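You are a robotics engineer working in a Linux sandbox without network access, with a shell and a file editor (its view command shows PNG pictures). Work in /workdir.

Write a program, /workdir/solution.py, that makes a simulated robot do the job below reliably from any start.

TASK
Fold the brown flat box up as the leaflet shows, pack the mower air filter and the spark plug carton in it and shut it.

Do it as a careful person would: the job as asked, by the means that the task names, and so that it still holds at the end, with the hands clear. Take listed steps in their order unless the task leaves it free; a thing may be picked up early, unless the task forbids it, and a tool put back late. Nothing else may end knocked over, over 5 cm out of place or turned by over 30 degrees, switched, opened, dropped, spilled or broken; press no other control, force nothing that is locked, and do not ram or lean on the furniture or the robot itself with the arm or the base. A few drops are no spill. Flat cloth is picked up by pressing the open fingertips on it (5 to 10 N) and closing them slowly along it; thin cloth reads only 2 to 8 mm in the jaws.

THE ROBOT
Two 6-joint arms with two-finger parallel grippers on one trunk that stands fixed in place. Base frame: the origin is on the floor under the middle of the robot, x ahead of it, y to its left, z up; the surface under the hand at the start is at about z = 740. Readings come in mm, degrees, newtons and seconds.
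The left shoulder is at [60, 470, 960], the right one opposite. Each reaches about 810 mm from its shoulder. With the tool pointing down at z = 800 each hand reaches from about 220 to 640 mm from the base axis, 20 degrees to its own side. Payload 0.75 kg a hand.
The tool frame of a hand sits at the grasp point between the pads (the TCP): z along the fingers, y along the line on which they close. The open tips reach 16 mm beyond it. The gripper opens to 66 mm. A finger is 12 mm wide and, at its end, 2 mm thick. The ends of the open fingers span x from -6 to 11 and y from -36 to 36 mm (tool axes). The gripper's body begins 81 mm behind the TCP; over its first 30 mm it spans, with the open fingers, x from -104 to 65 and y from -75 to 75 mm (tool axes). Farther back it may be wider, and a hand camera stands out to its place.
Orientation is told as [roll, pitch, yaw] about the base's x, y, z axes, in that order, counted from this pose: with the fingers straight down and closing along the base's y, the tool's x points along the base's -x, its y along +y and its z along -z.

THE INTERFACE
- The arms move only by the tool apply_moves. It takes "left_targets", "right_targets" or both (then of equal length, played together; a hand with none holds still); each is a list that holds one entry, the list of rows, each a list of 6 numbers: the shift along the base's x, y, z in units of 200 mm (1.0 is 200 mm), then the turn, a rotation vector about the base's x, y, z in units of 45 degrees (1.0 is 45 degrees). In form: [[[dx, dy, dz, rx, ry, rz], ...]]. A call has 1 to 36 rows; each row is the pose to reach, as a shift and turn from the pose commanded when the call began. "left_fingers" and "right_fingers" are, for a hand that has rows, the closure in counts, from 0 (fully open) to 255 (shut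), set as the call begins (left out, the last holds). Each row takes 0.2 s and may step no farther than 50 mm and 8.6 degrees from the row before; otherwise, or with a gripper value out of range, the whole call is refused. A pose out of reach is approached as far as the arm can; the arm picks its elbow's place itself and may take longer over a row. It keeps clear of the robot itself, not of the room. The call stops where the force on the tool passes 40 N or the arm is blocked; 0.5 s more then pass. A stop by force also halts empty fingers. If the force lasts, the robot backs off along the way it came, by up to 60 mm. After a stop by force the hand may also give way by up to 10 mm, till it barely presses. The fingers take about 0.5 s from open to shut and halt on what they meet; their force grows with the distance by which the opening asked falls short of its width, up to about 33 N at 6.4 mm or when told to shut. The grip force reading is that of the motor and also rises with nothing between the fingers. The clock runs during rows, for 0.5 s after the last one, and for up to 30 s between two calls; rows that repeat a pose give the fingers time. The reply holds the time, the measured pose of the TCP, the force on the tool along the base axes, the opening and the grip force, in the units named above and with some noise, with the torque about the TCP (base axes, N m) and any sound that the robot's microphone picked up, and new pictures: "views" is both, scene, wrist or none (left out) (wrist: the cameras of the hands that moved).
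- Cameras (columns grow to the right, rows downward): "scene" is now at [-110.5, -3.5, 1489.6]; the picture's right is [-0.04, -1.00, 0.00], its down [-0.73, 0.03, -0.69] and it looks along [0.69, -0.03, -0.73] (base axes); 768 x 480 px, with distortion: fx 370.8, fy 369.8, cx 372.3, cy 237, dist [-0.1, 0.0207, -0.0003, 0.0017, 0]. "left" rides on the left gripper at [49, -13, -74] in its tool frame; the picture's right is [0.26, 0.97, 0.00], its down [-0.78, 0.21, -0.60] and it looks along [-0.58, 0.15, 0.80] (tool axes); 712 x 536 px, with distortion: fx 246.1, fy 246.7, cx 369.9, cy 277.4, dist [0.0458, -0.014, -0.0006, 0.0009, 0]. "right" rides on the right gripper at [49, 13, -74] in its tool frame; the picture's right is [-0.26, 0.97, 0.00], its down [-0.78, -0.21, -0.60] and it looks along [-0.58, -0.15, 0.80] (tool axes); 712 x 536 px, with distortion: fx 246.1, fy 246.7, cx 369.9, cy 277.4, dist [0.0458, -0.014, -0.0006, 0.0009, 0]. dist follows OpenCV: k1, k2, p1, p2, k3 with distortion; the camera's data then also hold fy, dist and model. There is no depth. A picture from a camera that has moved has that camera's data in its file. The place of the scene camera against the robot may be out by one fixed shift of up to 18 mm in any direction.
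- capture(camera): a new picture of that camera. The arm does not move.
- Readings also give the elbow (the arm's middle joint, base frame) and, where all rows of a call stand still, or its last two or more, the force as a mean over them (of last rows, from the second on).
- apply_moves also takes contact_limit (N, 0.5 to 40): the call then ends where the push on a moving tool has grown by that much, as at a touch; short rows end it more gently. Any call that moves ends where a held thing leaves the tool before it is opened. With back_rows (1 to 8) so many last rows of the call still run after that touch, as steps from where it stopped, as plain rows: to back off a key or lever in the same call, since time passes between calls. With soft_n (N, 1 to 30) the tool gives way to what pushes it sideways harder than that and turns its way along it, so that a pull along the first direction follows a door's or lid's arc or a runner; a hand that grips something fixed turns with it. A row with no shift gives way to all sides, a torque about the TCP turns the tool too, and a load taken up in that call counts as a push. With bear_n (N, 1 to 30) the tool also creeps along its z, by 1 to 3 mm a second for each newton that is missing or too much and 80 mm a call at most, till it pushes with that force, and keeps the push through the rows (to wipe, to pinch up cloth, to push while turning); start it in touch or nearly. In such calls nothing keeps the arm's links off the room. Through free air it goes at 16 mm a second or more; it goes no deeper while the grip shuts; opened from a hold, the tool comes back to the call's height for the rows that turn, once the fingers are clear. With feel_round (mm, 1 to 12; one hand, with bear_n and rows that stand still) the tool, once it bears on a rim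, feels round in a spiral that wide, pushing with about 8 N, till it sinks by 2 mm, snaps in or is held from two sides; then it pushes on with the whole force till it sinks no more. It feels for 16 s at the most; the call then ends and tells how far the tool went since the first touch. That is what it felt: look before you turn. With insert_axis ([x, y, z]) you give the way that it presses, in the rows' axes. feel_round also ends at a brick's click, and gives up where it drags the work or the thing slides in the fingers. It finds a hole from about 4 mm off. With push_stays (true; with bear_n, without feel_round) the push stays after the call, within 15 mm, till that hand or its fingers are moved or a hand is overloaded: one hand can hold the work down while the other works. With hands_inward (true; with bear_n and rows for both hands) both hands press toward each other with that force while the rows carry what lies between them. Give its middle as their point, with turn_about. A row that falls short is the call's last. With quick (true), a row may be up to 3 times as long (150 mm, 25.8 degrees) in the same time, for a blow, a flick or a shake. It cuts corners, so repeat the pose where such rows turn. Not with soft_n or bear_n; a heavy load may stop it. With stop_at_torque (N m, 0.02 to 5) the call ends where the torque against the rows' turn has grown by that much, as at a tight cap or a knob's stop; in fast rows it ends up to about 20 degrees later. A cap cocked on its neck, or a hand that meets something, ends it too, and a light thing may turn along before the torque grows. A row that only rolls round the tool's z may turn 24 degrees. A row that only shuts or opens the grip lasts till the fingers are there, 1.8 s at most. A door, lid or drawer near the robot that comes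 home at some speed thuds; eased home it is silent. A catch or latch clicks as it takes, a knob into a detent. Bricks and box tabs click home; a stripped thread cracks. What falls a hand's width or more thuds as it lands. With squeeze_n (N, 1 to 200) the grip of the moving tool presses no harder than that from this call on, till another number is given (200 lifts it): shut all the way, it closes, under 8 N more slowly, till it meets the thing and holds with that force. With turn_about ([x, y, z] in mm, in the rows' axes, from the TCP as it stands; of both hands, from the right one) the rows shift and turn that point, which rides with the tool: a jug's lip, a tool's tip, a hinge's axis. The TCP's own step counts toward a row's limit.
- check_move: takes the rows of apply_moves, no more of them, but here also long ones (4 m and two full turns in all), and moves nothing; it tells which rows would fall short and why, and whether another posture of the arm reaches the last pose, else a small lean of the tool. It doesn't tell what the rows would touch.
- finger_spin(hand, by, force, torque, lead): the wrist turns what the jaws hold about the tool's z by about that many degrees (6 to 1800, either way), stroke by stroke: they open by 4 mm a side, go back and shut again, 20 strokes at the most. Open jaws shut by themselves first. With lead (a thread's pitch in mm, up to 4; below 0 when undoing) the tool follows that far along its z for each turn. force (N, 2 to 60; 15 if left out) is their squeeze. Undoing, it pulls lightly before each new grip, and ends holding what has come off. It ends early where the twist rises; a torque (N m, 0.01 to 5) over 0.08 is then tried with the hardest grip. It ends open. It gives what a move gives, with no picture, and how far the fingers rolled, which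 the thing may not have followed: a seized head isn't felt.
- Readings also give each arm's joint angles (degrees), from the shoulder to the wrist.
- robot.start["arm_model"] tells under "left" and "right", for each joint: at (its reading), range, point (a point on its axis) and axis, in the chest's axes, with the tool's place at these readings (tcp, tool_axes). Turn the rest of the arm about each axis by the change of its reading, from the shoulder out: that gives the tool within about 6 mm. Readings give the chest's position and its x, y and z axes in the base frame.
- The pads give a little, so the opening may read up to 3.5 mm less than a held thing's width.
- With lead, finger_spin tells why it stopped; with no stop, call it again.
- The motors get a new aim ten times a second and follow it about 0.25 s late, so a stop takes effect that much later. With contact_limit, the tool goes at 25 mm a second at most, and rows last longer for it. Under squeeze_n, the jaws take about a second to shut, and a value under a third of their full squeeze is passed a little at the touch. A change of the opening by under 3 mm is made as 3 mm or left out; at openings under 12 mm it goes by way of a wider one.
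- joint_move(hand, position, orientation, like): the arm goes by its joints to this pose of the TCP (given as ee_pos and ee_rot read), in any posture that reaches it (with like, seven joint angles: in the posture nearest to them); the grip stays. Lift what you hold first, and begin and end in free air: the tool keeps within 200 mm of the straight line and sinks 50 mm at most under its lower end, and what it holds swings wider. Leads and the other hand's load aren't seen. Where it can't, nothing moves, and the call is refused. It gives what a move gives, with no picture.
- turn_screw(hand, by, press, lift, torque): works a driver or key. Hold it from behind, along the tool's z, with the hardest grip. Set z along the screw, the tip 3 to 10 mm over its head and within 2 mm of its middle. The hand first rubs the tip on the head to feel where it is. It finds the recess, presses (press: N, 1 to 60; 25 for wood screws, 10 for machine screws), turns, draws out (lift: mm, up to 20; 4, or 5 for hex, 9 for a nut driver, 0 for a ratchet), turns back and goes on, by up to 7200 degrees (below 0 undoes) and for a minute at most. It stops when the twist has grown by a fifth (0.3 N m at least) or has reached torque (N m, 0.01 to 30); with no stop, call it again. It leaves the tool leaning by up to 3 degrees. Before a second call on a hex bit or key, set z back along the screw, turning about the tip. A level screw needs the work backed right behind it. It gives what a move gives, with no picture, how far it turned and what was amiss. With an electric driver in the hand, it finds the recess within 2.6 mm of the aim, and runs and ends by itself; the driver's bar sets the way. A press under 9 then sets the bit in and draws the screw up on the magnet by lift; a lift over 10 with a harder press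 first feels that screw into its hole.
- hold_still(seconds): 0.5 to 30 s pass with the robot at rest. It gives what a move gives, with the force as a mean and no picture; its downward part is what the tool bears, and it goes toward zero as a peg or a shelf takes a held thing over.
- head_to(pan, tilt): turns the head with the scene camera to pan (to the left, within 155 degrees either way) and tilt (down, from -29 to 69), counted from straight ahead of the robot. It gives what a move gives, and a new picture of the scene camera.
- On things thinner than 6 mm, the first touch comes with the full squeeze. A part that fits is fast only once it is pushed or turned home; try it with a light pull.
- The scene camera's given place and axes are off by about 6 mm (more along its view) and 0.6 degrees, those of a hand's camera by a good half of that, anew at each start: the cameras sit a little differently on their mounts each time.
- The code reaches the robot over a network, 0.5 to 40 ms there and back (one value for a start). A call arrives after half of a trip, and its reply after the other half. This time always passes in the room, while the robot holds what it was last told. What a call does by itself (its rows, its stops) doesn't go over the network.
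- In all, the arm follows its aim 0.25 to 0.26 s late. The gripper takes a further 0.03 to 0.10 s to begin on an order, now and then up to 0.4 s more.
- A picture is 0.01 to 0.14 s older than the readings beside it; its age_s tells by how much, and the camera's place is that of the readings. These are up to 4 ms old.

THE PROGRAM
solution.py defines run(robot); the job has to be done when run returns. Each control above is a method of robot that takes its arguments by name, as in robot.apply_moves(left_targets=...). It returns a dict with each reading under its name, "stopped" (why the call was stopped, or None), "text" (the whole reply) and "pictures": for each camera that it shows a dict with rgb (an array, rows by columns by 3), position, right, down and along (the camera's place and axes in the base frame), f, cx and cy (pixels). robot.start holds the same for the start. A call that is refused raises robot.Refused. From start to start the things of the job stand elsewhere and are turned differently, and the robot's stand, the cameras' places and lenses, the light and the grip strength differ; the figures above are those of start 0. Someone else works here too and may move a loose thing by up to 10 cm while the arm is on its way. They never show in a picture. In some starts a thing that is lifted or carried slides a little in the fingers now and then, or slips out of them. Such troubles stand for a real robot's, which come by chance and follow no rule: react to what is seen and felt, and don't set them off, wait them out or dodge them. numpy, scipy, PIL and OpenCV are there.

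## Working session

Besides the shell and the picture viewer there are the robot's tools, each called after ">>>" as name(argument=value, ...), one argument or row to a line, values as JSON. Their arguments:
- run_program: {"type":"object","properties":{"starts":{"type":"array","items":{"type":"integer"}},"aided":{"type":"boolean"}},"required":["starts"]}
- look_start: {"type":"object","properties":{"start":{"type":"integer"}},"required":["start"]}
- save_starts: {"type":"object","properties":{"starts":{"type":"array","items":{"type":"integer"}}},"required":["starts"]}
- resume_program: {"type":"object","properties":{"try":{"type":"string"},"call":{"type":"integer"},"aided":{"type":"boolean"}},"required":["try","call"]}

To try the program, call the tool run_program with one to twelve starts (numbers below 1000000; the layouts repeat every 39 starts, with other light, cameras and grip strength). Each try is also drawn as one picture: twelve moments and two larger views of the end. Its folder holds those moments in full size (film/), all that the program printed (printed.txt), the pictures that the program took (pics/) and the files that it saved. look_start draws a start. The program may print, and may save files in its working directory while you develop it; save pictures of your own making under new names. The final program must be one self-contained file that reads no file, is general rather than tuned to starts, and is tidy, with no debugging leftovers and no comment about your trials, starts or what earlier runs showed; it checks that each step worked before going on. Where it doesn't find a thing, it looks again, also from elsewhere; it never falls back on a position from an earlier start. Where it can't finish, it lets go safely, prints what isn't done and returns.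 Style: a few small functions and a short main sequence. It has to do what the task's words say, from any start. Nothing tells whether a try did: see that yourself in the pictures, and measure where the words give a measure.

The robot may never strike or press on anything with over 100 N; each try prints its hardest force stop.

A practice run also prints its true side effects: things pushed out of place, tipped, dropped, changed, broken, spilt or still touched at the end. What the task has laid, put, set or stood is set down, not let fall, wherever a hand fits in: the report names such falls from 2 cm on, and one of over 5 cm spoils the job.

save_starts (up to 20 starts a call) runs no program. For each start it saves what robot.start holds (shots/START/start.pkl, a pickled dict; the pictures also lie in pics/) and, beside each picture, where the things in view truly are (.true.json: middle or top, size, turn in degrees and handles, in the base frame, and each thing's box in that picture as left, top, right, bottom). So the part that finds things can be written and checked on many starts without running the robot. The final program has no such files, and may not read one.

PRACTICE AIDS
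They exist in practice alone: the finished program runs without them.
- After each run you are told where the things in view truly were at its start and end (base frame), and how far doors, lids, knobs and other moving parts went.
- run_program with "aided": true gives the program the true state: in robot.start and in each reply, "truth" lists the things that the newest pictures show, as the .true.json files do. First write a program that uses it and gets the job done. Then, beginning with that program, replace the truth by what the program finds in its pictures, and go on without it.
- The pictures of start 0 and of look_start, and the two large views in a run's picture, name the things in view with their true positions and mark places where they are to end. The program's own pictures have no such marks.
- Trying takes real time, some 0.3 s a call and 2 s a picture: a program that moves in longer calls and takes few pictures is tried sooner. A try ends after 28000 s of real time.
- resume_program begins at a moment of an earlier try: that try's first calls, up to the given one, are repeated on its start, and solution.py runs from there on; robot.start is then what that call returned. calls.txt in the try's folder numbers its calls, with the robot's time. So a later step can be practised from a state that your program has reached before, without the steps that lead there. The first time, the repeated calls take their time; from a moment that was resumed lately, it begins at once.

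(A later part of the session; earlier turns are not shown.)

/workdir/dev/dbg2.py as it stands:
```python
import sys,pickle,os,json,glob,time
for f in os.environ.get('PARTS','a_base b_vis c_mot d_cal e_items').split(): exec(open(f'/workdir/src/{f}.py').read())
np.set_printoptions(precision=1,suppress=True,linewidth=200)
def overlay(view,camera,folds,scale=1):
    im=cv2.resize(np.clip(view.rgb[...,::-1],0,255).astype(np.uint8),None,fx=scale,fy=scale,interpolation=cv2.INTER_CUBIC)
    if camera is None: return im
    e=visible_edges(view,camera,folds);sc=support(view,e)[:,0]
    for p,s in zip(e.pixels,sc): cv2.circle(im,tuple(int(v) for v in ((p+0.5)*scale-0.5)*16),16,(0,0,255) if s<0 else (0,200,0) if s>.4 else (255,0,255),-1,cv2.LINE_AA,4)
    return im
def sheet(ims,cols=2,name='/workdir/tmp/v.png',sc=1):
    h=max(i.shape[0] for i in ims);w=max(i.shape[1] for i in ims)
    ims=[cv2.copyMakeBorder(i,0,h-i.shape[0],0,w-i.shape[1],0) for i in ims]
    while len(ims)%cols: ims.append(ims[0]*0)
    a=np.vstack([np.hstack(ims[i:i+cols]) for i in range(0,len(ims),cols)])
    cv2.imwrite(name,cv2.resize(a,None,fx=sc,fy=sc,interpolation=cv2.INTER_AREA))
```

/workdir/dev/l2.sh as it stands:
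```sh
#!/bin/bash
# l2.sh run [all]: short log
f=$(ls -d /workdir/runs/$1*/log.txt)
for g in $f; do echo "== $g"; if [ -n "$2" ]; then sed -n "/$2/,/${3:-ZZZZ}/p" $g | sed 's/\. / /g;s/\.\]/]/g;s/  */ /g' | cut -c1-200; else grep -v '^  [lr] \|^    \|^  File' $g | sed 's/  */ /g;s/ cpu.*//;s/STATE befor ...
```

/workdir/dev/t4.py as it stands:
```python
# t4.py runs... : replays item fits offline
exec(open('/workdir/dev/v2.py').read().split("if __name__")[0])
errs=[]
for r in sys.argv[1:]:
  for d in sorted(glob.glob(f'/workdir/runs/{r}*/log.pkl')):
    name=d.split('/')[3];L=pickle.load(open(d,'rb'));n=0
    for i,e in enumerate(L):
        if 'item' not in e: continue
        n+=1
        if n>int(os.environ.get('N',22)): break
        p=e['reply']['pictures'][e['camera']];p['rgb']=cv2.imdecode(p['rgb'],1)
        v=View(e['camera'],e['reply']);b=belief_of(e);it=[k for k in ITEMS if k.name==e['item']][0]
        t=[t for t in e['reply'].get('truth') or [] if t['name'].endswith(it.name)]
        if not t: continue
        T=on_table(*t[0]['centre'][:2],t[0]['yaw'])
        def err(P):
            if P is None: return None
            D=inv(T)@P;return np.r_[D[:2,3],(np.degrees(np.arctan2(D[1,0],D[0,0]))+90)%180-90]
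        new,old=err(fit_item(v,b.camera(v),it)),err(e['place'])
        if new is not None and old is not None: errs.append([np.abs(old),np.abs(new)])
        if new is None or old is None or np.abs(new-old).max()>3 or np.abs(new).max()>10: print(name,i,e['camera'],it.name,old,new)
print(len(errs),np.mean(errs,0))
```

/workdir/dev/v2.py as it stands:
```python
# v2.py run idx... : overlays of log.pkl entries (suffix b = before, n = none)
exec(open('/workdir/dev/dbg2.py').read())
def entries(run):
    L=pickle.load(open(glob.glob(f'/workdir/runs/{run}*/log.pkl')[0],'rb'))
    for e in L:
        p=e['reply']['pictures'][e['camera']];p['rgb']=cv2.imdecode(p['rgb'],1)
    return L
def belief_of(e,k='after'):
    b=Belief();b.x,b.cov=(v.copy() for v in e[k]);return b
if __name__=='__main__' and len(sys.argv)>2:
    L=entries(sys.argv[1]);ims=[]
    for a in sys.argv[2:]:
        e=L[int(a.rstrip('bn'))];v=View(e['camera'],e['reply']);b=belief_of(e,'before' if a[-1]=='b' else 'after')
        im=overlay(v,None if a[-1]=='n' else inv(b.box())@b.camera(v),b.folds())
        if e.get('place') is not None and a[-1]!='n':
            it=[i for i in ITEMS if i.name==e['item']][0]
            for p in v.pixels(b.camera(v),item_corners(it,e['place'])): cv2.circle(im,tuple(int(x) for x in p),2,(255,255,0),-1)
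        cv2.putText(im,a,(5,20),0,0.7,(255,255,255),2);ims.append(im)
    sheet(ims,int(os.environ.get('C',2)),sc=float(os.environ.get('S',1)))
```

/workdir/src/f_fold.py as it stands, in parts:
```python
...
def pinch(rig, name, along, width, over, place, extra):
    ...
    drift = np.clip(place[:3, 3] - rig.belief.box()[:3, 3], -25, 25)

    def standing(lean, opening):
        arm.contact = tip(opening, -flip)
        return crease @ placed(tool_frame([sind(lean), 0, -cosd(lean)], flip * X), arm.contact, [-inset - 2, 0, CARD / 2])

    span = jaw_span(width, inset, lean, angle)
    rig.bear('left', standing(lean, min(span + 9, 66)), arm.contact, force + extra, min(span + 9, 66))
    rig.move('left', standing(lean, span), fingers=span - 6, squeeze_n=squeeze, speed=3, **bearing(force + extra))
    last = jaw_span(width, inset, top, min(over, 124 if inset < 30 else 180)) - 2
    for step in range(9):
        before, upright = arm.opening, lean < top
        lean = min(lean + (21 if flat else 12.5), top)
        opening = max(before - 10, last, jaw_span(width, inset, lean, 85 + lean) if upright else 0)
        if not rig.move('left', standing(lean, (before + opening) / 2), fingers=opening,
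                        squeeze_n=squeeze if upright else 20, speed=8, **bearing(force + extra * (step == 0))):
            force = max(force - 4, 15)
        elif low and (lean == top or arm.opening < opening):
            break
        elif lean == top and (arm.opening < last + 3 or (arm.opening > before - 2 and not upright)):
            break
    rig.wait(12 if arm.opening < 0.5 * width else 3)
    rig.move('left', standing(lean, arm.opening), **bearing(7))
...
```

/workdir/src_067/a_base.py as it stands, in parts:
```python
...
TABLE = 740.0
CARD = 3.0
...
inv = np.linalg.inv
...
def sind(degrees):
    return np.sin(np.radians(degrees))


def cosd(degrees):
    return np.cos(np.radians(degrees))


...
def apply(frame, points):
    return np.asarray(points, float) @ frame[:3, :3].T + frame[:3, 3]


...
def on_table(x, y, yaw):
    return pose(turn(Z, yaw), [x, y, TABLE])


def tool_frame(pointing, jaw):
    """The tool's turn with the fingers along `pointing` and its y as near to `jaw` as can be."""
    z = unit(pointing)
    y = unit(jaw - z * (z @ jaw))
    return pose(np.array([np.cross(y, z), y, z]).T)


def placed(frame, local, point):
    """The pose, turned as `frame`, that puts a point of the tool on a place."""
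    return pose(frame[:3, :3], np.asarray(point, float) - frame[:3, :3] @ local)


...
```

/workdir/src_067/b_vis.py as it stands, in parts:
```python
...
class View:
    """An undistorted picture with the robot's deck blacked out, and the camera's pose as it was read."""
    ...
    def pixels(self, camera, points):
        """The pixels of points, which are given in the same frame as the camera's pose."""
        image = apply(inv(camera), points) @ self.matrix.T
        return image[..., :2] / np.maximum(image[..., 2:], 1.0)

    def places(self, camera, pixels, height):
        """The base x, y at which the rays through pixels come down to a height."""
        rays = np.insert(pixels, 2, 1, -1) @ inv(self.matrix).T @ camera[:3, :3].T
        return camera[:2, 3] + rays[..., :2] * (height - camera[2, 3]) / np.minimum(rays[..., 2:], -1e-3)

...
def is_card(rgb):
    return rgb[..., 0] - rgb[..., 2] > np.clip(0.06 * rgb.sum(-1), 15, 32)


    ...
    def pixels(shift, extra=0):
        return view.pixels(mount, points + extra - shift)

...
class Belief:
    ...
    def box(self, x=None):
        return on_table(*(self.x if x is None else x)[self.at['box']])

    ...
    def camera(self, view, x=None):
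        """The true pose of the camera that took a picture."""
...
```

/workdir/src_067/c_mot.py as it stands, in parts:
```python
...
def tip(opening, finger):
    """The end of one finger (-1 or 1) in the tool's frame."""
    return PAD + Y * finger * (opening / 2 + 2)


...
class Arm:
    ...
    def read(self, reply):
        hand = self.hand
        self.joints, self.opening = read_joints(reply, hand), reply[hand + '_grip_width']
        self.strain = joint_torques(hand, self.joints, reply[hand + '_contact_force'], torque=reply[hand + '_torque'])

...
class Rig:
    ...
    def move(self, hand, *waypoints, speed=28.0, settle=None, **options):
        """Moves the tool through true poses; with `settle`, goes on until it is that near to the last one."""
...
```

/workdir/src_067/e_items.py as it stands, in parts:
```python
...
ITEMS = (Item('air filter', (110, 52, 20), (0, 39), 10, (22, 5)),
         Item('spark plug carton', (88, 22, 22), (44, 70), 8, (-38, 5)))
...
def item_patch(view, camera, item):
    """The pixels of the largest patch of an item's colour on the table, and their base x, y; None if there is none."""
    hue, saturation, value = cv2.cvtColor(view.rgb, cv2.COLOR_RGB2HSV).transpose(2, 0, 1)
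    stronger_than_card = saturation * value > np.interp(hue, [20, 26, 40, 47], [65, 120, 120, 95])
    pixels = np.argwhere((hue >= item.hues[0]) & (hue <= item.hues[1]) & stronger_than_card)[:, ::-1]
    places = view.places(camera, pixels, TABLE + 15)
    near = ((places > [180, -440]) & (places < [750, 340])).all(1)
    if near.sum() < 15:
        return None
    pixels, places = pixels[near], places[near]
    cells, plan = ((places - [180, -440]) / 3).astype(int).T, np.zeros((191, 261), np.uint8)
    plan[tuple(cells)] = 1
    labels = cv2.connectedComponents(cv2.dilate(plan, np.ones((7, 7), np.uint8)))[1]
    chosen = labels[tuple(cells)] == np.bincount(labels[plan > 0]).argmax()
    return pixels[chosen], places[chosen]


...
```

View /workdir/tmp/v.png

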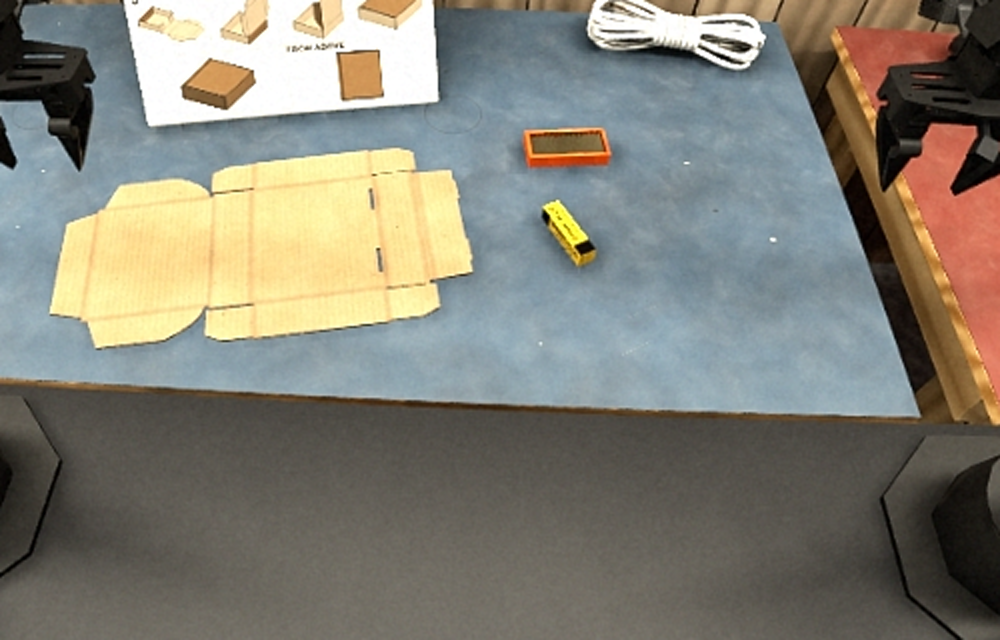

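```bash
cd /workdir && cat > tmp/s2.py <<'E'
exec(open('/workdir/dev/v2.py').read().split("if __name__")[0])
rows=[]
for d in sorted(glob.glob('/workdir/runs/06[3-8]*/log.pkl')):
    name=d.split('/')[3];L=pickle.load(open(d,'rb'));acc={}
    for i,e in enumerate(L):
        if 'item' not in e: continue
        p=e['reply']['pictures'][e['camera']];p['rgb']=cv2.imdecode(p['rgb'],1)
        v=View(e['camera'],e['reply']);b=belief_of(e);cam=b.camera(v)
        h,s,val=cv2.cvtColor(v.rgb,cv2.COLOR_RGB2HSV).transpose(2,0,1)
        st=s*val>np.interp(h,[20,26,40,47],[65,120,120,95])
        for it in ITEMS:
            t=[t for t in e['reply'].get('truth') or [] if t['name'].endswith(it.name)]
            if not t or t[0]['centre'][2]>760: continue
            T=on_table(*t[0]['centre'][:2],t[0]['yaw'])
            px=np.argwhere((h>=it.hues[0])&(h<=it.hues[1])&st)[:,::-1]
            pl=v.places(cam,px,TABLE+15);near=((pl>[180,-440])&(pl<[750,340])).all(1);px,pl=px[near],pl[near]
            loc=apply(inv(T),np.c_[pl,np.full(len(pl),TABLE)]);on=(np.abs(loc[:,:2])<np.array(it.size[:2])/2+25).all(1)
            S=s[px[:,1],px[:,0]]
            a=acc.setdefault((it.name[0],e['camera'][0]),[[],[]]);a[0].append(S[on]);a[1].append(S[~on])
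    out=name[2:]
    for k in sorted(acc):
        on,off=[np.concatenate(x) for x in acc[k]]
        out+=f' |{k[0]}{k[1]} '+(f'{np.percentile(on,5):.2f},{np.percentile(on,30):.2f}' if len(on) else '-')+(f' OFF {len(off)/max(len(on),1):.2f} {np.percentile(off,50):.2f},{np.percentile(off,95):.2f}' if len(off)>0.03*len(on) else '')
    print(out)
E
python3 tmp/s2.py
```

```text
3_start3
4_start46 |ar 0.66,0.78 |as 0.58,0.67 |sr 0.47,0.63 |ss 0.54,0.67
4_start50 |ar 0.64,0.78 |as 0.60,0.71 |sr 0.50,0.66 |ss 0.56,0.70
4_start68 |ar 0.64,0.74 |as 0.61,0.70 |sr 0.43,0.58 |ss 0.55,0.64
4_start75 |ar 0.63,0.77 |as 0.60,0.70 |sr 0.67,0.77 |ss 0.58,0.70
5_start44 |ar 0.61,0.69 |as 0.52,0.66 |sr 0.44,0.57 |ss 0.50,0.60
5_start45 |ar 0.66,0.79 |as 0.55,0.68 |sr 0.45,0.60 |ss 0.55,0.66
5_start54 |ar 0.62,0.75 |as 0.60,0.70 |sr 0.51,0.64 |ss 0.51,0.63
5_start60 |ar 0.60,0.64 |as 0.54,0.67 |sr 0.60,0.71 |ss 0.53,0.63
5_start69 |ar 0.72,0.84 |as 0.51,0.70 |sr 0.57,0.67 |ss 0.51,0.63
5_start70 |ar 0.66,0.82 |as 0.61,0.71 |sr 0.48,0.67 |ss 0.54,0.64
5_start71 |ar 0.62,0.75 |as 0.50,0.67 |sr 0.46,0.64 |ss 0.51,0.65
5_start73 |ar 0.63,0.74 |as 0.57,0.68 |sr 0.43,0.53 |ss 0.54,0.64
6_start44 |ar 0.61,0.69 |as 0.50,0.66 |sr 0.44,0.57 |ss 0.50,0.60
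6_start69 |ar 0.71,0.83 |as 0.54,0.71 |sr 0.49,0.68 |ss 0.52,0.67
6_start70 |ar 0.66,0.82 |as 0.61,0.71 |sr 0.48,0.67 |ss 0.54,0.64
6_start71 |ar 0.65,0.81 |as 0.55,0.66 |sr 0.47,0.59 |ss 0.52,0.64
7_start78 |ar 0.62,0.78 |as 0.53,0.69 |sr 0.63,0.78 |ss 0.59,0.72
7_start79 |ar 0.62,0.74 |as 0.55,0.67 |sr 0.48,0.63 |ss 0.57,0.67
7_start80 |ar 0.71,0.82 |as 0.60,0.76 |sr 0.52,0.67 |ss 0.62,0.74
7_start86 |ar 0.68,0.82 |as 0.60,0.73 |sr 0.52,0.68 |ss 0.59,0.71
7_start87 |ar 0.70,0.82 |as 0.67,0.77 |sr 0.57,0.73 |ss 0.66,0.72
7_start88 |ar 0.64,0.79 |as 0.58,0.71 |sr 0.51,0.72 |ss 0.53,0.62
7_start90 |ar 0.67,0.79 |as 0.62,0.70 |sr 0.63,0.74 |ss 0.56,0.67
7_start91 |ar 0.65,0.78 |as 0.56,0.67 |sr 0.54,0.66 |ss 0.49,0.59
8_start100 |ar 0.60,0.78 |as 0.61,0.74 |sr 0.45,0.60 |ss 0.60,0.74
8_start101 |ar 0.63,0.77 |as 0.50,0.68 |sr 0.50,0.64 |ss 0.52,0.66
8_start102 |ar 0.64,0.75 |as 0.52,0.63 |sr 0.50,0.62 |ss 0.47,0.57
8_start103 |ar 0.70,0.82 |as 0.57,0.70 |sr 0.49,0.68 |ss 0.59,0.67
8_start92 |ar 0.65,0.77 |as 0.68,0.77 |sr 0.50,0.65 |ss 0.60,0.67
8_start94 |as 0.51,0.70 OFF 0.24 0.58,0.59 |ss 0.50,0.68 OFF 7.66 0.39,0.42
8_start95 |ar 0.64,0.78 |as 0.60,0.73 |sr 0.69,0.77 |ss 0.60,0.73
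8_start98 |ar 0.67,0.79 |as 0.58,0.70 |sr 0.45,0.60 |ss 0.57,0.67
```

```bash
cd /workdir && python3 - <<'E'
f='src/e_items.py';s=open(f).read()
a="    stronger_than_card = saturation * value > np.interp(hue, [20, 26, 40, 47], [65, 120, 120, 95])\n"
b="    stronger_than_card = saturation > np.maximum(0.52, np.interp(hue, [20, 26, 40, 47], [65, 120, 120, 95]) / (value + 1))\n"
assert a in s;open(f,'w').write(s.replace(a,b))
E
time python3 dev/t4.py 064 065 067 068 2>&1 | tail -25
```

```text
065_start71 4 right spark plug carton [ 3.4  0.4 -0. ] [19.6  0.4  0.2]
065_start73 113 scene spark plug carton [ 1.3 -6.   4.4] [ 0.3 -5.7 -3.5]
067_start80 3 right air filter None None
067_start80 5 scene spark plug carton [12.8  0.6 -0.2] [12.8  0.6 -0.2]
067_start80 103 scene spark plug carton [ 0.3 10.3  4.3] [ 0.3 10.3  4.3]
067_start86 3 right air filter None None
067_start86 101 scene spark plug carton [  4.9 -10.2   4.7] [  4.9 -10.2   4.7]
067_start87 3 right spark plug carton [ 2.  -0.7 -0.2] [17.3 -0.7  0.3]
067_start87 4 right spark plug carton [12.2 -0.1  0.1] [14.  -0.1  0.1]
068_start100 103 scene spark plug carton [ 6.3 12.9  4.3] [ 6.3 12.7  4.2]
068_start100 105 scene spark plug carton [ 6.3 12.6  4. ] [ 6.3 12.6  4. ]
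068_start101 7 right spark plug carton [18.9  2.5  1. ] [18.9  2.6  1. ]
068_start101 8 right spark plug carton [3.2 2.2 0.2] [19.2  2.2  0.1]
068_start101 129 scene spark plug carton [1.9 3.9 2.9] [ 1.6  4.4 -0.8]
068_start103 3 right spark plug carton [-0.8  3.1 -2. ] [14.6  2.3 -2.3]
068_start92 3 right air filter None None
068_start92 11 right spark plug carton [13.2 -0.8  0.6] [13.1 -0.7  0.8]
068_start92 121 scene spark plug carton [  6.8 -11.4   9.7] [  6.5 -11.1   9.7]
068_start94 1 scene spark plug carton [ 48.5 334.9  70.3] [ 2.9 -1.  -2.8]
068_start94 3 scene spark plug carton [ 79.8 368.9  66.8] [ 2.9 -0.7 -3.5]
068_start98 7 right spark plug carton [-1.1  2.2 -0.1] [14.7  1.6 -1.3]
068_start98 95 scene spark plug carton [  4.  -11.6   2.1] [  4.1 -12.    4.1]
068_start98 97 scene spark plug carton [  4.1 -11.6   2.1] [  4.2 -11.6   2.2]
489 [[3.2 4.5 1.4]
 [3.  3.1 1.2]]
real	2m3.893s
user	3m5.066s
sys	0m2.843s
```

```bash
cd /workdir && dev/l2.sh 068_start101 'before fold_sides' 'before pinch side+ 0 49.2 141.66666666666669 6 call 1[3-9]' | cut -c1-150 | head -75
```

```text
== /workdir/runs/068_start101/log.txt
STATE before fold_sides call 69 clock 127.5 real 118
STATE before slide_box 345 200 call 69 clock 127.5 real 118
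 l [ -0 112 33] e [-0 -1 0] P 0 F [ 1 -0 2] w 0.0 t 133 
 l [ -0 111 9] e [-0 -1 0] P 0 F [ 1 -0 3] w 0.0 t 135 
 l [ 1 111 4] e [ 1 -1 1] P 0 F [-2 1 10] w 0.0 t 136 
 l [ 1 111 4] e [ 1 -1 1] P 12 F [ 1 0 19] w 0.0 t 137 B[391, 221, 741]2
 l [ 1 111 4] e [ 1 -1 1] P 12 F [ 5 -1 14] w 0.0 t 138 
 l [-32 96 4] e [12 2 1] P 12 F [ 9 6 18] w 0.0 t 140 B[366, 206, 741]3
 l [ 0 111 41] e [ 0 -1 -7] P 0 F [-1 0 -4] w 0.0 t 142 B[361, 205, 742]3
 l [ 3 111 172] e [2 0 2] P 0 F [ 1 -1 -4] w 0.0 t 145 
LOOK [10, 11] ok 259/3 152/40 [361.1 201.6 3.1] | TRUE B[361, 205, 742]3 cpu 0.2
STATE before pinch side+ 0 49.2 141.66666666666669 0 call 79 clock 144.8 real 136
 l [82 -1 38] [148 -1 35] e [ 1 -1 5] P 0 F [ 1 -1 3] w 66.0 t 148 
 l [81 -0 8] [147 -0 5] e [ 0 -0 -1] P 0 F [-2 1 -1] w 66.0 t 151 
 l [82 -1 3] [148 -1 -0] e [ 1 -1 -0] P 0 F [-7 4 2] w 66.0 t 152 
 l [83 -1 2] [148 -1 -1] e [ 2 -1 -1] P 24 F [ 1 -2 20] w 65.6 t 154 B[361, 205, 741]3
 l [85 -1 2] [139 -1 -0] e [ 1 -1 -0] P 24 F [ 6 -4 17] w 54.3 t 155 B[363, 205, 741]3
 l [85 0 3] [127 0 16] e [ 2 0 -2] P 24 F [-2 -0 31] w 43.3 t 157 B[361, 206, 741]3
 l [84 0 3] [125 -0 17] e [ 3 0 -1] P 7 F [ 1 -1 12] w 43.6 t 162 B[360, 206, 741]3
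 l [79 -1 3] [142 -2 20] e [-2 -1 -1] P 7 F [-7 5 9] w 65.8 t 163 B[356, 205, 741]3
 l [92 -0 19] [155 -0 36] e [ 1 -0 -5] P 0 F [ 1 -1 -5] w 65.6 t 165 B[356, 205, 742]3
 l [ 9 -5 176] [ 75 -5 177] e [ 2 -4 6] P 0 F [ 6 -5 -1] w 65.6 t 168 
LOOK [12, 13] ok 246/4 147/10 [355.1 201.4 2.5] side+=-0 | TRUE B[356, 205, 742]3 cpu 1.4
STATE before pinch side+ 0 49.2 141.66666666666669 2 call 93 clock 167.6 real 161
 l [80 1 37] [145 2 34] e [-1 2 5] P 0 F [ 1 -1 3] w 65.6 t 172 
 l [79 1 7] [145 1 3] e [-1 1 -2] P 0 F [ 6 -5 -2] w 65.6 t 177 
 l [79 1 3] [145 0 -0] e [-2 1 0] P 0 F [-6 4 4] w 65.8 t 178 
 l [80 1 2] [145 1 -1] e [-1 1 -0] P 26 F [-1 -2 22] w 65.1 t 180 
 l [83 1 2] [139 1 -1] e [ 1 1 -1] P 26 F [ 9 -4 17] w 55.9 g 4 t 181 B[357, 205, 741]3
 l [84 3 3] [128 3 17] e [ 1 3 -2] P 26 F [-1 -0 33] w 45.5 t 183 B[353, 206, 741]3
 l [83 3 3] [126 3 17] e [ 2 3 -1] P 7 F [ 2 -2 10] w 46.0 t 188 B[352, 206, 741]3
 l [81 2 3] [145 2 19] e [-5 2 -1] P 7 F [-7 2 6] w 66.0 t 190 B[352, 206, 741]2
 l [89 5 21] [153 5 37] e [-1 5 -3] P 0 F [ 0 0 -4] w 66.0 t 191 B[352, 206, 742]2
 l [ 10 -5 178] [ 76 -5 178] e [ 4 -5 8] P 0 F [ 7 -4 -2] w 66.0 t 194 
LOOK [14, 15] ok 241/3 148/11 [350.3 201.9 2.2] side+=1 | TRUE B[352, 206, 742]2 cpu 1.4
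STATE before pinch side+ 0 49.2 141.66666666666669 4 call 110 clock 194.1 real 189
 l [79 1 36] [145 2 34] e [-2 1 4] P 0 F [0 0 3] w 66.0 t 198 
 l [82 -0 9] [148 -0 6] e [ 2 -0 -0] P 0 F [ 5 -4 -3] w 66.0 t 202 
 l [82 -1 4] [148 -1 1] e [ 1 -1 1] P 0 F [ 2 -1 3] w 66.0 t 203 
 l [81 0 2] [147 0 -1] e [ 0 0 -1] P 28 F [-0 -1 20] w 66.0 t 205 
 l [84 1 3] [140 1 -0] e [ 1 1 -0] P 28 F [11 -6 16] w 56.8 g 8 t 206 B[354, 206, 741]3
 l [85 3 3] [129 2 17] e [ 1 2 -2] P 28 F [-4 3 36] w 46.2 t 208 B[349, 207, 741]3
 l [84 0 3] [128 0 18] e [ 4 0 -0] P 7 F [1 0 5] w 46.6 t 213 B[349, 206, 741]2
 l [89 -1 3] [152 -2 20] e [-3 -1 -1] P 7 F [-6 2 7] w 65.8 t 215 B[354, 204, 741]2
 l [91 2 21] [154 1 38] e [-0 1 -3] P 0 F [-1 0 -5] w 65.8 t 216 B[354, 205, 742]2
 l [ 10 -3 178] [ 76 -2 179] e [ 3 -2 8] P 0 F [ 6 -5 -1] w 65.8 t 219 
LOOK [16, 17] ok 246/4 155/11 [352.7 200.7 2.2] side+=1 | TRUE B[354, 205, 742]2 cpu 1.4
STATE before pinch side+ 0 49.2 141.66666666666669 6 call 125 clock 219.0 real 219
 l [78 2 35] [144 2 32] e [-3 2 2] P 0 F [ 1 -1 3] w 65.8 t 223 
 l [81 -1 8] [147 -1 5] e [ 1 -1 -0] P 0 F [ 0 -0 0] w 65.8 t 227 
 l [82 -1 4] [148 -1 2] e [ 1 -1 2] P 0 F [1 1 2] w 65.8 t 228 
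 l [82 -0 2] [148 -0 -1] e [ 1 -0 -0] P 30 F [ 9 -4 26] w 65.6 t 230 B[354, 205, 741]2
 l [83 -0 2] [140 -0 0] e [ 1 0 -0] P 30 F [ 9 -6 18] w 56.5 g 8 t 231 B[355, 205, 741]2
 l [84 1 3] [128 1 17] e [ 1 1 -2] P 30 F [-5 2 39] w 45.8 t 233 B[353, 206, 741]2
 l [84 -0 3] [128 -0 18] e [ 3 -0 -0] P 7 F [-1 1 11] w 46.2 t 238 B[353, 205, 741]2
 l [86 -1 3] [149 -1 20] e [-3 -2 -1] P 7 F [-5 2 6] w 66.0 t 240 B[356, 205, 742]2
 l [91 2 22] [155 1 39] e [ 0 1 -1] P 0 F [-0 -0 -4] w 66.0 t 242 B[356, 206, 742]2
 l [ 9 -4 178] [ 75 -4 179] e [ 3 -4 9] P 0 F [ 6 -6 -1] w 66.0 t 244 
LOOK [18, 19] ok 251/4 147/10 [354.9 201.2 2 ] side+=-0 | TRUE B[356, 206, 742]2 cpu 1.4
STATE before pinch side+ 0 49.2 141.66666666666669 6 call 140 clock 244.3 real 250
```

```bash
cd /workdir && cat > tmp/s3.py <<'E'
exec(open('/workdir/dev/v2.py').read().split("if __name__")[0])
it=ITEMS[1]
for d in sorted(glob.glob('/workdir/runs/06[4578]*/log.pkl')):
    name=d.split('/')[3];L=pickle.load(open(d,'rb'));acc={};card={}
    for i,e in enumerate(L[:24]):
        p=e['reply']['pictures'][e['camera']];p['rgb']=cv2.imdecode(p['rgb'],1)
        v=View(e['camera'],e['reply']);b=belief_of(e);cam=b.camera(v)
        h,s,val=cv2.cvtColor(v.rgb,cv2.COLOR_RGB2HSV).transpose(2,0,1)
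        g=np.stack(np.meshgrid(np.arange(-70,70,7.),np.arange(-60,260,7.),[3.]),-1).reshape(-1,3)
        px=v.pixels(cam,apply(b.box(),g)).astype(int);ok=(px>0).all(1)&(px<[h.shape[1],h.shape[0]]).all(1);px=px[ok]
        px=px[is_card(v.rgb[px[:,1],px[:,0]])]
        if len(px)>100: card.setdefault(e['camera'][0],[]).append(np.c_[[a[px[:,1],px[:,0]] for a in(h,s,val)]].T)
        if 'item' not in e or e['camera']!='right': continue
        t=[t for t in e['reply'].get('truth') or [] if t['name'].endswith(it.name)]
        if not t: continue
        T=on_table(*t[0]['centre'][:2],t[0]['yaw'])
        px=np.argwhere((h>=44)&(h<=70)&(s*val>95)&(s<.52))[:,::-1]
        pl=v.places(cam,px,TABLE+15)
        loc=apply(inv(T),np.c_[pl,np.full(len(pl),TABLE)]);px=px[(np.abs(loc[:,:2])<np.array(it.size[:2])/2+25).all(1)]
        acc.setdefault(0,[]).append(np.c_[[a[px[:,1],px[:,0]] for a in(h,s,val)]].T)
    out=name[2:]
    for k in 'slr':
        if k in card: a=np.vstack(card[k]);out+=f' {k}: h{np.percentile(a[:,0],95):.0f} s{np.median(a[:,1]):.2f} v{np.percentile(a[:,2],95):.0f}'
    if acc and len(a:=np.vstack(acc[0]))>50: out+=f' | glare h{np.percentile(a[:,0],5):.0f}-{np.percentile(a[:,0],95):.0f} v{np.percentile(a[:,2],10):.0f}-{np.percentile(a[:,2],90):.0f}'
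    print(out)
E
python3 tmp/s3.py
```

```text
4_start46 s: h45 s0.31 v242 l: h40 s0.38 v217 | glare h55-59 v221-249
4_start50 s: h41 s0.37 v228 l: h38 s0.42 v224 | glare h55-60 v232-255
4_start68 s: h42 s0.27 v217 l: h39 s0.32 v248 | glare h54-60 v220-255
4_start75 s: h40 s0.30 v218 l: h42 s0.31 v223 r: h37 s0.37 v201
5_start44 s: h50 s0.30 v255 l: h39 s0.39 v246 | glare h53-60 v216-255
5_start45 s: h40 s0.33 v234 l: h46 s0.33 v255 | glare h54-60 v216-249
5_start54 s: h40 s0.34 v227 l: h41 s0.40 v197 | glare h52-60 v218-255
5_start60 s: h46 s0.20 v211 l: h52 s0.28 v255 | glare h59-63 v199-228
5_start69 s: h38 s0.33 v232 r: h37 s0.36 v199 | glare h48-55 v196-223
5_start70 s: h40 s0.36 v235 l: h42 s0.37 v218
5_start71 s: h46 s0.20 v240 l: h43 s0.24 v242 | glare h52-60 v220-255
5_start73 s: h42 s0.24 v229 l: h40 s0.32 v204 | glare h52-60 v217-255
7_start78 s: h36 s0.35 v215 l: h36 s0.33 v199
7_start79 s: h35 s0.31 v222 l: h39 s0.32 v222 r: h40 s0.30 v200 | glare h50-55 v203-224
7_start80 s: h32 s0.48 v212 l: h40 s0.38 v238 r: h38 s0.39 v202 | glare h49-54 v204-243
7_start86 s: h43 s0.34 v210 l: h40 s0.39 v217 | glare h50-54 v227-250
7_start87 s: h40 s0.35 v146 l: h44 s0.32 v247 | glare h57-60 v203-228
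7_start88 s: h43 s0.26 v211 l: h39 s0.36 v236 r: h37 s0.31 v224 | glare h52-60 v220-255
7_start90 s: h42 s0.26 v221 l: h41 s0.33 v254 r: h43 s0.26 v239
7_start91 s: h38 s0.26 v249 l: h39 s0.41 v215 | glare h57-60 v193-207
8_start100 s: h39 s0.39 v217 l: h35 s0.45 v237 | glare h51-60 v210-254
8_start101 s: h53 s0.26 v255 l: h39 s0.33 v255 | glare h57-61 v222-255
8_start102 s: h60 s0.19 v255 l: h41 s0.31 v223 | glare h52-61 v193-231
8_start103 s: h42 s0.31 v221 l: h35 s0.40 v220 | glare h50-60 v214-254
8_start92 s: h42 s0.29 v176 l: h39 s0.37 v246 r: h41 s0.29 v224 | glare h54-59 v210-255
8_start94 s: h53 s0.40 v255
8_start95 s: h38 s0.39 v224 l: h39 s0.38 v229
8_start98 s: h35 s0.29 v235 l: h42 s0.28 v218 r: h40 s0.23 v233 | glare h57-60 v222-255
```

```bash
cd /workdir && python3 - <<'E'
f='src/e_items.py';s=open(f).read()
a="    stronger_than_card = saturation > np.maximum(0.52, np.interp(hue, [20, 26, 40, 47], [65, 120, 120, 95]) / (value + 1))\n"
b="""    stronger_than_card = ((saturation * value > np.interp(hue, [20, 26, 40, 47], [65, 120, 120, 95]))
                          & (saturation > np.interp(hue, [48, 54], [0.53, 0.44])))
"""
assert a in s;open(f,'w').write(s.replace(a,b))
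E
cat > tmp/s4.py <<'E'
exec(open('/workdir/dev/v2.py').read().split("if __name__")[0])
L=pickle.load(open(glob.glob('/workdir/runs/068_start94/log.pkl')[0],'rb'));e=L[0]
p=e['reply']['pictures'][e['camera']];p['rgb']=cv2.imdecode(p['rgb'],1)
v=View(e['camera'],e['reply'])
hue,saturation,value=cv2.cvtColor(v.rgb,cv2.COLOR_RGB2HSV).transpose(2,0,1)
st=((saturation * value > np.interp(hue, [20, 26, 40, 47], [65, 120, 120, 95]))& (saturation > np.interp(hue, [48, 54], [0.53, 0.44])))
im=v.rgb.copy()*0.6;im[st&(hue<=39)]=[255,0,255];im[st&(hue>=44)&(hue<=70)]=[0,255,0]
cv2.imwrite('/workdir/tmp/v.png',cv2.resize(im[60:330,150:650,::-1],None,fx=1.6,fy=1.6,interpolation=cv2.INTER_NEAREST))
E
python3 tmp/s4.py; python3 dev/t4.py 064 065 067 068 2>&1 | tail -22
```

```text
065_start71 1 scene spark plug carton [16.1  1.4  1.7] [15.6  1.5  2.2]
065_start71 3 right spark plug carton [19.6  0.2 -0.3] [19.4  0.2 -0.4]
065_start71 4 right spark plug carton [ 3.4  0.4 -0. ] [13.2  0.4 -0.1]
067_start80 3 right air filter None None
067_start80 5 scene spark plug carton [12.8  0.6 -0.2] [12.8  0.6 -0.2]
067_start80 103 scene spark plug carton [ 0.3 10.3  4.3] [ 0.3 10.3  4.3]
067_start86 3 right air filter None None
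067_start86 101 scene spark plug carton [  4.9 -10.2   4.7] [  4.9 -10.2   4.7]
067_start87 3 right spark plug carton [ 2.  -0.7 -0.2] [17.3 -0.8 -0.2]
067_start87 4 right spark plug carton [12.2 -0.1  0.1] [12.2 -0.1  0.1]
068_start100 103 scene spark plug carton [ 6.3 12.9  4.3] [ 6.3 12.9  4.3]
068_start100 105 scene spark plug carton [ 6.3 12.6  4. ] [ 6.3 12.6  4. ]
068_start101 7 right spark plug carton [18.9  2.5  1. ] [18.9  2.6  1.2]
068_start92 3 right air filter None None
068_start92 11 right spark plug carton [13.2 -0.8  0.6] [13.1 -0.8  0.6]
068_start92 121 scene spark plug carton [  6.8 -11.4   9.7] [  6.8 -11.4   9.7]
068_start94 1 scene spark plug carton [ 48.5 334.9  70.3] [ 3.6 -1.8 -2.9]
068_start94 3 scene spark plug carton [ 79.8 368.9  66.8] [ 3.7 -1.7 -2.6]
068_start98 95 scene spark plug carton [  4.  -11.6   2.1] [  4.  -11.9   4.2]
068_start98 97 scene spark plug carton [  4.1 -11.6   2.1] [  4.2 -11.6   2.2]
489 [[3.2 4.5 1.4]
 [2.8 3.1 1.2]][ WARN:0@0.505] global loadsave.cpp:1063 imwrite_ Unsupported depth image for selected encoder is fallbacked to CV_8U.
```

View /workdir/tmp/v.png

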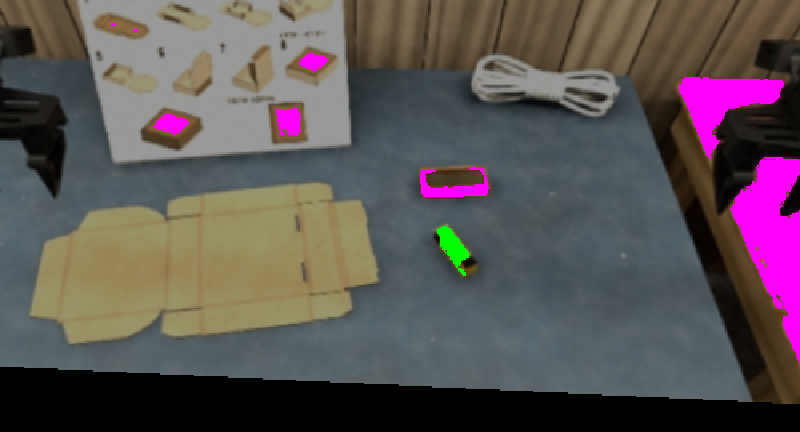

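```bash
cd /workdir && python3 - <<'E'
f='src/e_items.py';s=open(f).read()
a="""    labels = cv2.connectedComponents(cv2.dilate(plan, np.ones((7, 7), np.uint8)))[1]
    chosen = labels[tuple(cells)] == np.bincount(labels[plan > 0]).argmax()
"""
b="""    labels = cv2.connectedComponents(cv2.dilate(plan, np.ones((7, 7), np.uint8)))[1][tuple(cells)]
    chosen = labels == np.bincount(labels, saturation[pixels[:, 1], pixels[:, 0]] ** 6).argmax()
"""
assert a in s;s=s.replace(a,b).replace("The pixels of the largest patch of an item's colour","The pixels of the strongest patch of an item's colour");open(f,'w').write(s)
E
cat > tmp/s5.py <<'E'
import glob,re,sys
for f in sorted(sum([glob.glob(f'/workdir/runs/{r}*/log.txt') for r in sys.argv[2:]],[])):
    blocks=re.split(r'(?m)^STATE before ',open(f).read());ang={}
    for b in blocks:
        m=re.match(r'pinch (\S+) \S+ \S+ \S+ (\d+) call (\d+)',b)
        if not m or not re.fullmatch(sys.argv[1],m[1]): continue
        before=ang.get(m[1],0);L=[re.sub(r'\. ',' ',l).replace('.]',']') for l in b.splitlines() if l.startswith('  l') or l.startswith('STOP')]
        tv=re.findall(re.escape(m[1])+r'=(-?\d+\.\d)',b)
        if tv: ang[m[1]]=float(tv[-1])
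        if before>5: continue
        P=[l for l in L if re.search(r' P [12]\d| P 3\d',l) or l.startswith('STOP')]
        def short(l):
            if l.startswith('STOP'): return 'STOP'
            t=re.findall(r'\[([^\]]*)\]',l);a=t[0].split();c=t[1].split();F=t[3].split()
            return f"{a[0]},{a[2]}/{c[0]},{c[2]} F{F[0]},{F[2]} w{re.search(r' w (\S+)',l)[1][:4]}"+(''.join(re.findall(r' g \d+',l)).replace(' ',''))+(''.join(' B'+x for x in re.findall(r'B\[(\d+)',l)))
        print(f.split('/')[3][9:],m[1],'+'+m[2],f'{before:.0f}>{max([0,*map(float,tv)]):.0f}>{ang.get(m[1],0):.0f}',' | '.join(map(short,P)))
E
python3 tmp/s5.py 'side\+' 068
```

```text
100 side+ +0 0>0>0 83,4/149,1 F3,23 w65.8 B351 | 85,4/141,1 F4,18 w56.0g6 B352 | 86,4/129,18 F0,29 w45.1 B351
100 side+ +2 0>2>2 82,4/147,1 F3,24 w65.1 B346 | 84,4/141,1 F5,17 w57.0g8 B347 | 85,4/129,19 F-1,30 w46.5 B346
100 side+ +4 2>23>8 81,4/146,1 F1,30 w65.1 B345 | 84,4/142,1 F5,25 w58.1g12 B347 | 87,4/135,20 F7,18 w50.4g7 B343
101 side+ +0 0>0>0 83,2/148,-1 F1,20 w65.6 B361 | 85,2/139,-0 F6,17 w54.3 B363 | 85,3/127,16 F-2,31 w43.3 B361
101 side+ +2 0>0>0 80,2/145,-1 F-1,22 w65.1 | 83,2/139,-1 F9,17 w55.9g4 B357 | 84,3/128,17 F-1,33 w45.5 B353
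101 side+ +4 0>0>0 81,2/147,-1 F-0,20 w66.0 | 84,3/140,-0 F11,16 w56.8g8 B354 | 85,3/129,17 F-4,36 w46.2 B349
101 side+ +6 0>0>0 82,2/148,-1 F9,26 w65.6 B354 | 83,2/140,0 F9,18 w56.5g8 B355 | 84,3/128,17 F-5,39 w45.8 B353
101 side+ +6 0>0>0 83,2/149,-0 F5,20 w65.8 B356 | 84,2/140,-0 F10,17 w55.4g4 B358 | 85,3/128,17 F-5,37 w45.3 B354
101 side+ +6 0>0>0 83,2/149,-1 F9,25 w65.8 B355 | 85,2/141,0 F9,18 w56.1g5 B356 | 85,3/129,17 F-4,37 w45.8 B353
101 side+ +6 0>0>0 82,2/148,-1 F8,23 w65.8 B354 | 83,2/140,-0 F11,16 w56.5 B355 | 84,3/130,18 F-4,40 w48.2 B351
101 side+ +6 0>0>0 82,2/148,-1 F8,23 w66.0 B352 | 84,2/140,-0 F10,16 w55.7g6 B353 | STOP | 85,3/120,15 F-5,30 w37.4 B350
101 side+ +6 0>0>0 82,2/148,-0 F2,21 w66.0 B352 | 84,2/140,-0 F10,16 w56.1g8 B353 | 85,2/128,17 F-5,39 w45.3 B350
101 side+ +6 0>0>0 80,2/145,-1 F-0,26 w65.3 | 83,2/139,-0 F9,18 w56.8g9 B354 | 83,2/128,17 F-3,38 w46.9 B351
101 side+ +6 0>0>0 83,2/149,-0 F8,23 w65.6 B354 | 84,2/140,-0 F9,17 w55.4g5 | 85,3/127,17 F-6,38 w44.9 B351
101 side+ +6 0>0>0 83,2/149,-0 F5,24 w65.6 B354 | 84,2/140,-0 F6,19 w55.2g4 B355 | 87,3/130,18 F-5,40 w45.8 B352
101 side+ +6 0>0>0 80,3/145,-0 F-2,27 w64.9 | 83,3/140,0 F8,18 w57.0g9 B355 | STOP | 85,3/120,14 F-7,27 w36.7 B353
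101 side+ +6 0>0>0 83,2/148,-0 F7,25 w65.1 B354 | 84,2/140,0 F10,18 w55.4g4 B355 | 85,3/128,17 F-3,38 w45.5 B353
101 side+ +6 0>5>5 80,2/145,-1 F1,25 w65.6 | 82,2/140,-0 F10,18 w58.3g13 B356 | STOP | STOP | 86,3/121,14 F-4,25 w36.5 B353
101 side+ +6 5>6>6 83,2/149,-1 F8,21 w65.6 B352 | 84,2/139,-0 F2,21 w54.8g7 B353 | STOP | 86,2/123,15 F-2,32 w38.5
102 side+ +0 0>3>3 81,2/147,-0 F6,23 w65.5 | 81,3/141,0 F5,18 w59.5g10 | STOP | 87,3/128,17 F-0,24 w43.4
102 side+ +2 3>8>6 81,3/147,-0 F3,19 w65.1 B351 | 83,3/141,0 F4,24 w58.0g8 B352 | STOP | 91,3/126,15 F-1,27 w37.6 B345
103 side+ +0 0>3>3 79,2/144,-1 F-5,23 w65.2 | 82,2/142,-1 F5,16 w60.2g15 B353 | 83,3/130,18 F-2,28 w49.3 B352
103 side+ +2 3>26>10 81,2/146,-1 F6,25 w65.8 B349 | 81,2/140,-1 F6,18 w59.6g15 | 84,3/135,20 F7,21 w53.8g12 B347
92 side+ +0 0>0>0 83,2/149,-0 F9,20 w65.8 B351 | 82,2/139,-0 F8,15 w57.1g9 B350 | 85,3/129,18 F-3,29 w47.0 B347
92 side+ +2 0>0>0 82,2/147,-1 F6,22 w65.8 B343 | 83,2/141,-0 F6,16 w57.7g13 B344 | 84,3/128,17 F-5,34 w46.2 B341
92 side+ +4 0>0>0 82,2/147,-0 F9,24 w65.2 B343 | 82,2/140,-0 F8,17 w58.2g13 | 82,2/127,18 F-5,37 w47.9 B340
92 side+ +6 0>1>1 80,2/146,-1 F5,23 w65.8 B343 | 82,3/141,0 F11,17 w59.4g16 B345 | 83,2/130,18 F-3,37 w49.6 B341
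92 side+ +6 1>0>1 81,2/147,-1 F8,24 w65.8 B341 | 81,2/140,-0 F8,18 w58.5g17 | 83,3/130,18 F-6,39 w49.0 B337
92 side+ +6 1>0>0 81,2/146,-1 F7,26 w65.0 B341 | 82,2/141,-1 F11,16 w59.1g17 B342 | 83,2/130,18 F-2,38 w49.3 B338
92 side+ +6 0>1>0 81,2/147,-1 F7,25 w65.5 B340 | 83,2/141,-0 F10,18 w58.2g14 B341 | 85,2/131,18 F-3,40 w48.4 B337
92 side+ +6 0>0>0 80,2/145,-1 F2,27 w65.0 | 82,2/141,-0 F8,16 w59.1g17 B342 | 84,3/131,18 F-4,38 w50.1 B338
92 side+ +6 0>5>5 83,2/148,-0 F8,23 w65.5 B342 | 83,2/140,0 F10,17 w57.1g10 | STOP | 86,3/122,15 F-1,28 w38.1 B341
92 side+ +6 5>29>7 83,2/149,1 F9,24 w65.5 | 84,2/140,2 F8,19 w56.3g14 B338 | 83,3/137,14 F9,18 w55.7g14 | 87,3/131,24 F-4,26 w48.7g5 B334 | 91,3/121,27 F-5,23 w37.8 B334
95 side+ +0 0>1>1 81,3/146,-0 F6,19 w65.3 B360 | 82,3/141,1 F10,15 w58.8g16 B361 | 83,3/128,18 F-2,25 w47.0 B357
95 side+ +2 1>3>3 83,2/148,-0 F6,24 w65.7 B353 | 84,3/141,0 F6,16 w57.8g13 B354 | 84,3/130,18 F-6,30 w48.1 B352
95 side+ +4 3>24>8 82,3/148,-0 F5,22 w65.9 B354 | 84,3/142,0 F5,19 w57.8g13 B356 | 87,3/133,19 F4,23 w49.1g5 B351
98 side+ +0 0>24>8 82,3/147,-0 F1,20 w65.5 | 85,3/143,0 F5,15 w58.3g13 B350 | 87,3/137,20 F3,29 w52.9g12 B347
```

```bash
cd /workdir && python3 tmp/s5.py '.*' 064 065 067 068 | python3 -c "
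import sys,re,collections
D=collections.OrderedDict()
for l in sys.stdin:
    t=l.split();a=t[3].split('>')
    if float(a[0])>4.5: continue
    m=re.search(r'\| [^|]* w([\d.]+)(g\d+)?',l)
    D.setdefault(t[0],collections.OrderedDict()).setdefault(t[1],[]).append(f'{a[2]}({m[1]}{m[2] or \"\"})' if m else a[2])
for s,d in D.items(): print(s,'  '.join(k+':'+','.join(v[:4])+('..%d'%len(v) if len(v)>4 else '') for k,v in d.items()))
"
```

```text
46 side+:0(58.0g11),5(59.0g14)  side-:8(58.3g11)  wing+:4(52.0g14),9(52.6g14)  wing-:9(51.3g11)  flap:9(49.7g9)
50 side+:0(61.2g14),1(59.4g13),7(57.6g8)  side-:5(54.6)  wing+:6(52.6g14)  wing-:9(49.5g8)  flap:8(49.5g8)
68 side+:0(56.5g5),0(55.8g4),3(55.3),8(56.8g7)  side-:4(58.3g11),12(57.5g10)  wing+:4(52.2g12),6(52.0g13)  wing-:11(50.7g10)  flap:10(49.9g7)
75 side+:6(62.1g14)  side-:8(55.7g4)  wing+:8(52.8g11)  wing-:10(49.9g6)  flap:10(50.2g6)
44 side+:5(57.4g9)  side-:5(58.3g13)
45 side+:8(57.8g8)  side-:7(55.0)  wing+:10(50.7g10)  wing-:10(49.2g6)  flap:8(50.5g12)
54 side+:4(60.3g14),3(56.8g13),9(59.2g12)  side-:9(56.5g7)  wing+:8(52.6g11)  wing-:10(49.3g6)  flap:10(49.9g6)
60 side+:1(57.3g8),4(58.5g11),13(57.5g10)  side-:9(59.1g14)  wing+:6(51.9g12)
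70 side+:10(57.4g8)  side-:9(56.2g6)  wing+:5(51.8g13)  wing-:10(51.0g10)  flap:10(50.6g10)
71 side+:4(59.1g16),9(58.1g13)  side-:9(56.7g8)  wing+:0(49.7g8),2(54.5g15),11(53.7g16)
73 side+:6(58.3g9)  side-:8(54.6)  wing+:8(53.0g14)  wing-:9(50.4g8)  flap:10(49.9g6)
78 side+:5(57.7g13),7(57.7g13)  side-:5(58.8g16)  wing+:5(51.1g12)  wing-:10(50.3g11)  flap:9(52.2g16)
79 side+:0(57.9g13),1(56.5g9),3(57.4g10),12(57.0g10)  side-:8(57.4g9)  wing+:6(50.9g13)  wing-:10(49.5)  flap:7(48.9)
80 side+:8(58.5g14)  side-:5(55.8g6)  wing+:10(51.6g11)  wing-:9(48.6)  flap:9(50.4g9)
86 side+:3(58.0g10),10(56.6g6)  side-:9(57.7g10)  wing+:6(52.8g13)  wing-:10(49.6g6)  flap:10(50.8g10)
87 side+:3(56.8g11),10(55.9g4)  side-:5(56.6g9)  wing+:5(51.3g12)  wing-:10(52.8g14)  flap:8(48.5)
88 side+:0(58.2g12),3(60.8g16),10(57.3g10)  side-:8(57.3g10)  wing+:5(52.5g16)  wing-:11(51.2g13)  flap:8(49.3g9)
90 side+:0(57.0g9),6(56.7g8)  side-:8(58.3g13)  wing+:6(50.8g9)  wing-:11(51.8g16)  flap:10(51.8g16)
91 side+:4(60.4g16),9(57.3g10)  side-:8(55.9)  wing+:6(51.8g14)  wing-:9(48.8g4)  flap:6(51.3g13)
100 side+:0(56.0g6),2(57.0g8),8(58.1g12)  side-:5(57.0g9)  wing+:6(50.8g11)  wing-:6(52.1g14)  flap:8(48.6g6)
101 side+:0(54.3),0(55.9g4),0(56.8g8),0(56.5g8)..15  side-:5(58.7g16)  wing+:5(49.9g8)  wing-:7(50.6g11)  flap:8(51.3g14)
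102 side+:3(59.5g10),6(58.0g8)  side-:9(57.0g5)  wing+:7(51.8g8)  wing-:9(48.8)  flap:10(49.8g5)
103 side+:3(60.2g15),10(59.6g15)  side-:9(55.7g5)  wing+:4(50.7g10),13(54.3g10)  wing-:9(51.5g11)  flap:9(50.4g12)
92 side+:0(57.1g9),0(57.7g13),0(58.2g13),1(59.4g16)..9  side-:8(56.3)  wing+:9(51.5g12)  wing-:9(50.4g10)  flap:9(52.6g17)
95 side+:1(58.8g16),3(57.8g13),8(57.8g13)  side-:8(56.5g8)  wing+:3(52.1g16),11(50.8g13)  wing-:10(51.0g13)  flap:9(51.7g16)
98 side+:8(58.3g13)  side-:8(56.6g9)  wing+:5(53.7g15)  wing-:10(48.3)  flap:9(48.6g4)
```

```bash
cd /workdir && python3 - <<'E'
def sub(f,a,b):
    s=open(f).read(); assert s.count(a)==1,(f,a,s.count(a)); open(f,'w').write(s.replace(a,b))
f='src/f_fold.py'
sub(f,"""    def standing(lean, opening):
        arm.contact = tip(opening, -flip)
        return crease @ placed(tool_frame([sind(lean), 0, -cosd(lean)], flip * X), arm.contact, [-inset - 2, 0, CARD / 2])
""","""    def standing(lean, opening, drawn=0.0):
        arm.contact, point = tip(opening, -flip), [-inset - 2 - drawn, 0, CARD / 2]
        return crease @ placed(tool_frame([sind(lean), 0, -cosd(lean)], flip * X), arm.contact, point)
""")
sub(f,"rig.move('left', standing(lean, span), fingers=span - 6,","rig.move('left', standing(lean, span, 8 * low), fingers=span - 6,")
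sub(f,"standing(lean, (before + opening) / 2), fingers=opening,","standing(lean, (before + opening) / 2, 14 * low), fingers=opening,")
E
dev/m.sh "auto(rig);place=rig.belief.box()
for k in range(3):
    pinch(rig,'side+',0,49.2,141.7,place,0);watch(rig,'left',{'side+':np.arange(0,116,5)})
    if rig.belief['side+']>20: break"; grep -h 'STATE before pinch side+' runs/068_start{101,92,100}/log.txt | grep ' 0 call'
```

```text
STATE before pinch side+ 0 49.2 141.66666666666669 0 call 79 clock 144.8 real 136
STATE before pinch side+ 0 49.2 141.66666666666669 0 call 116 clock 208.1 real 212
STATE before pinch side+ 0 49.2 141.66666666666669 0 call 70 clock 128.2 real 125
```

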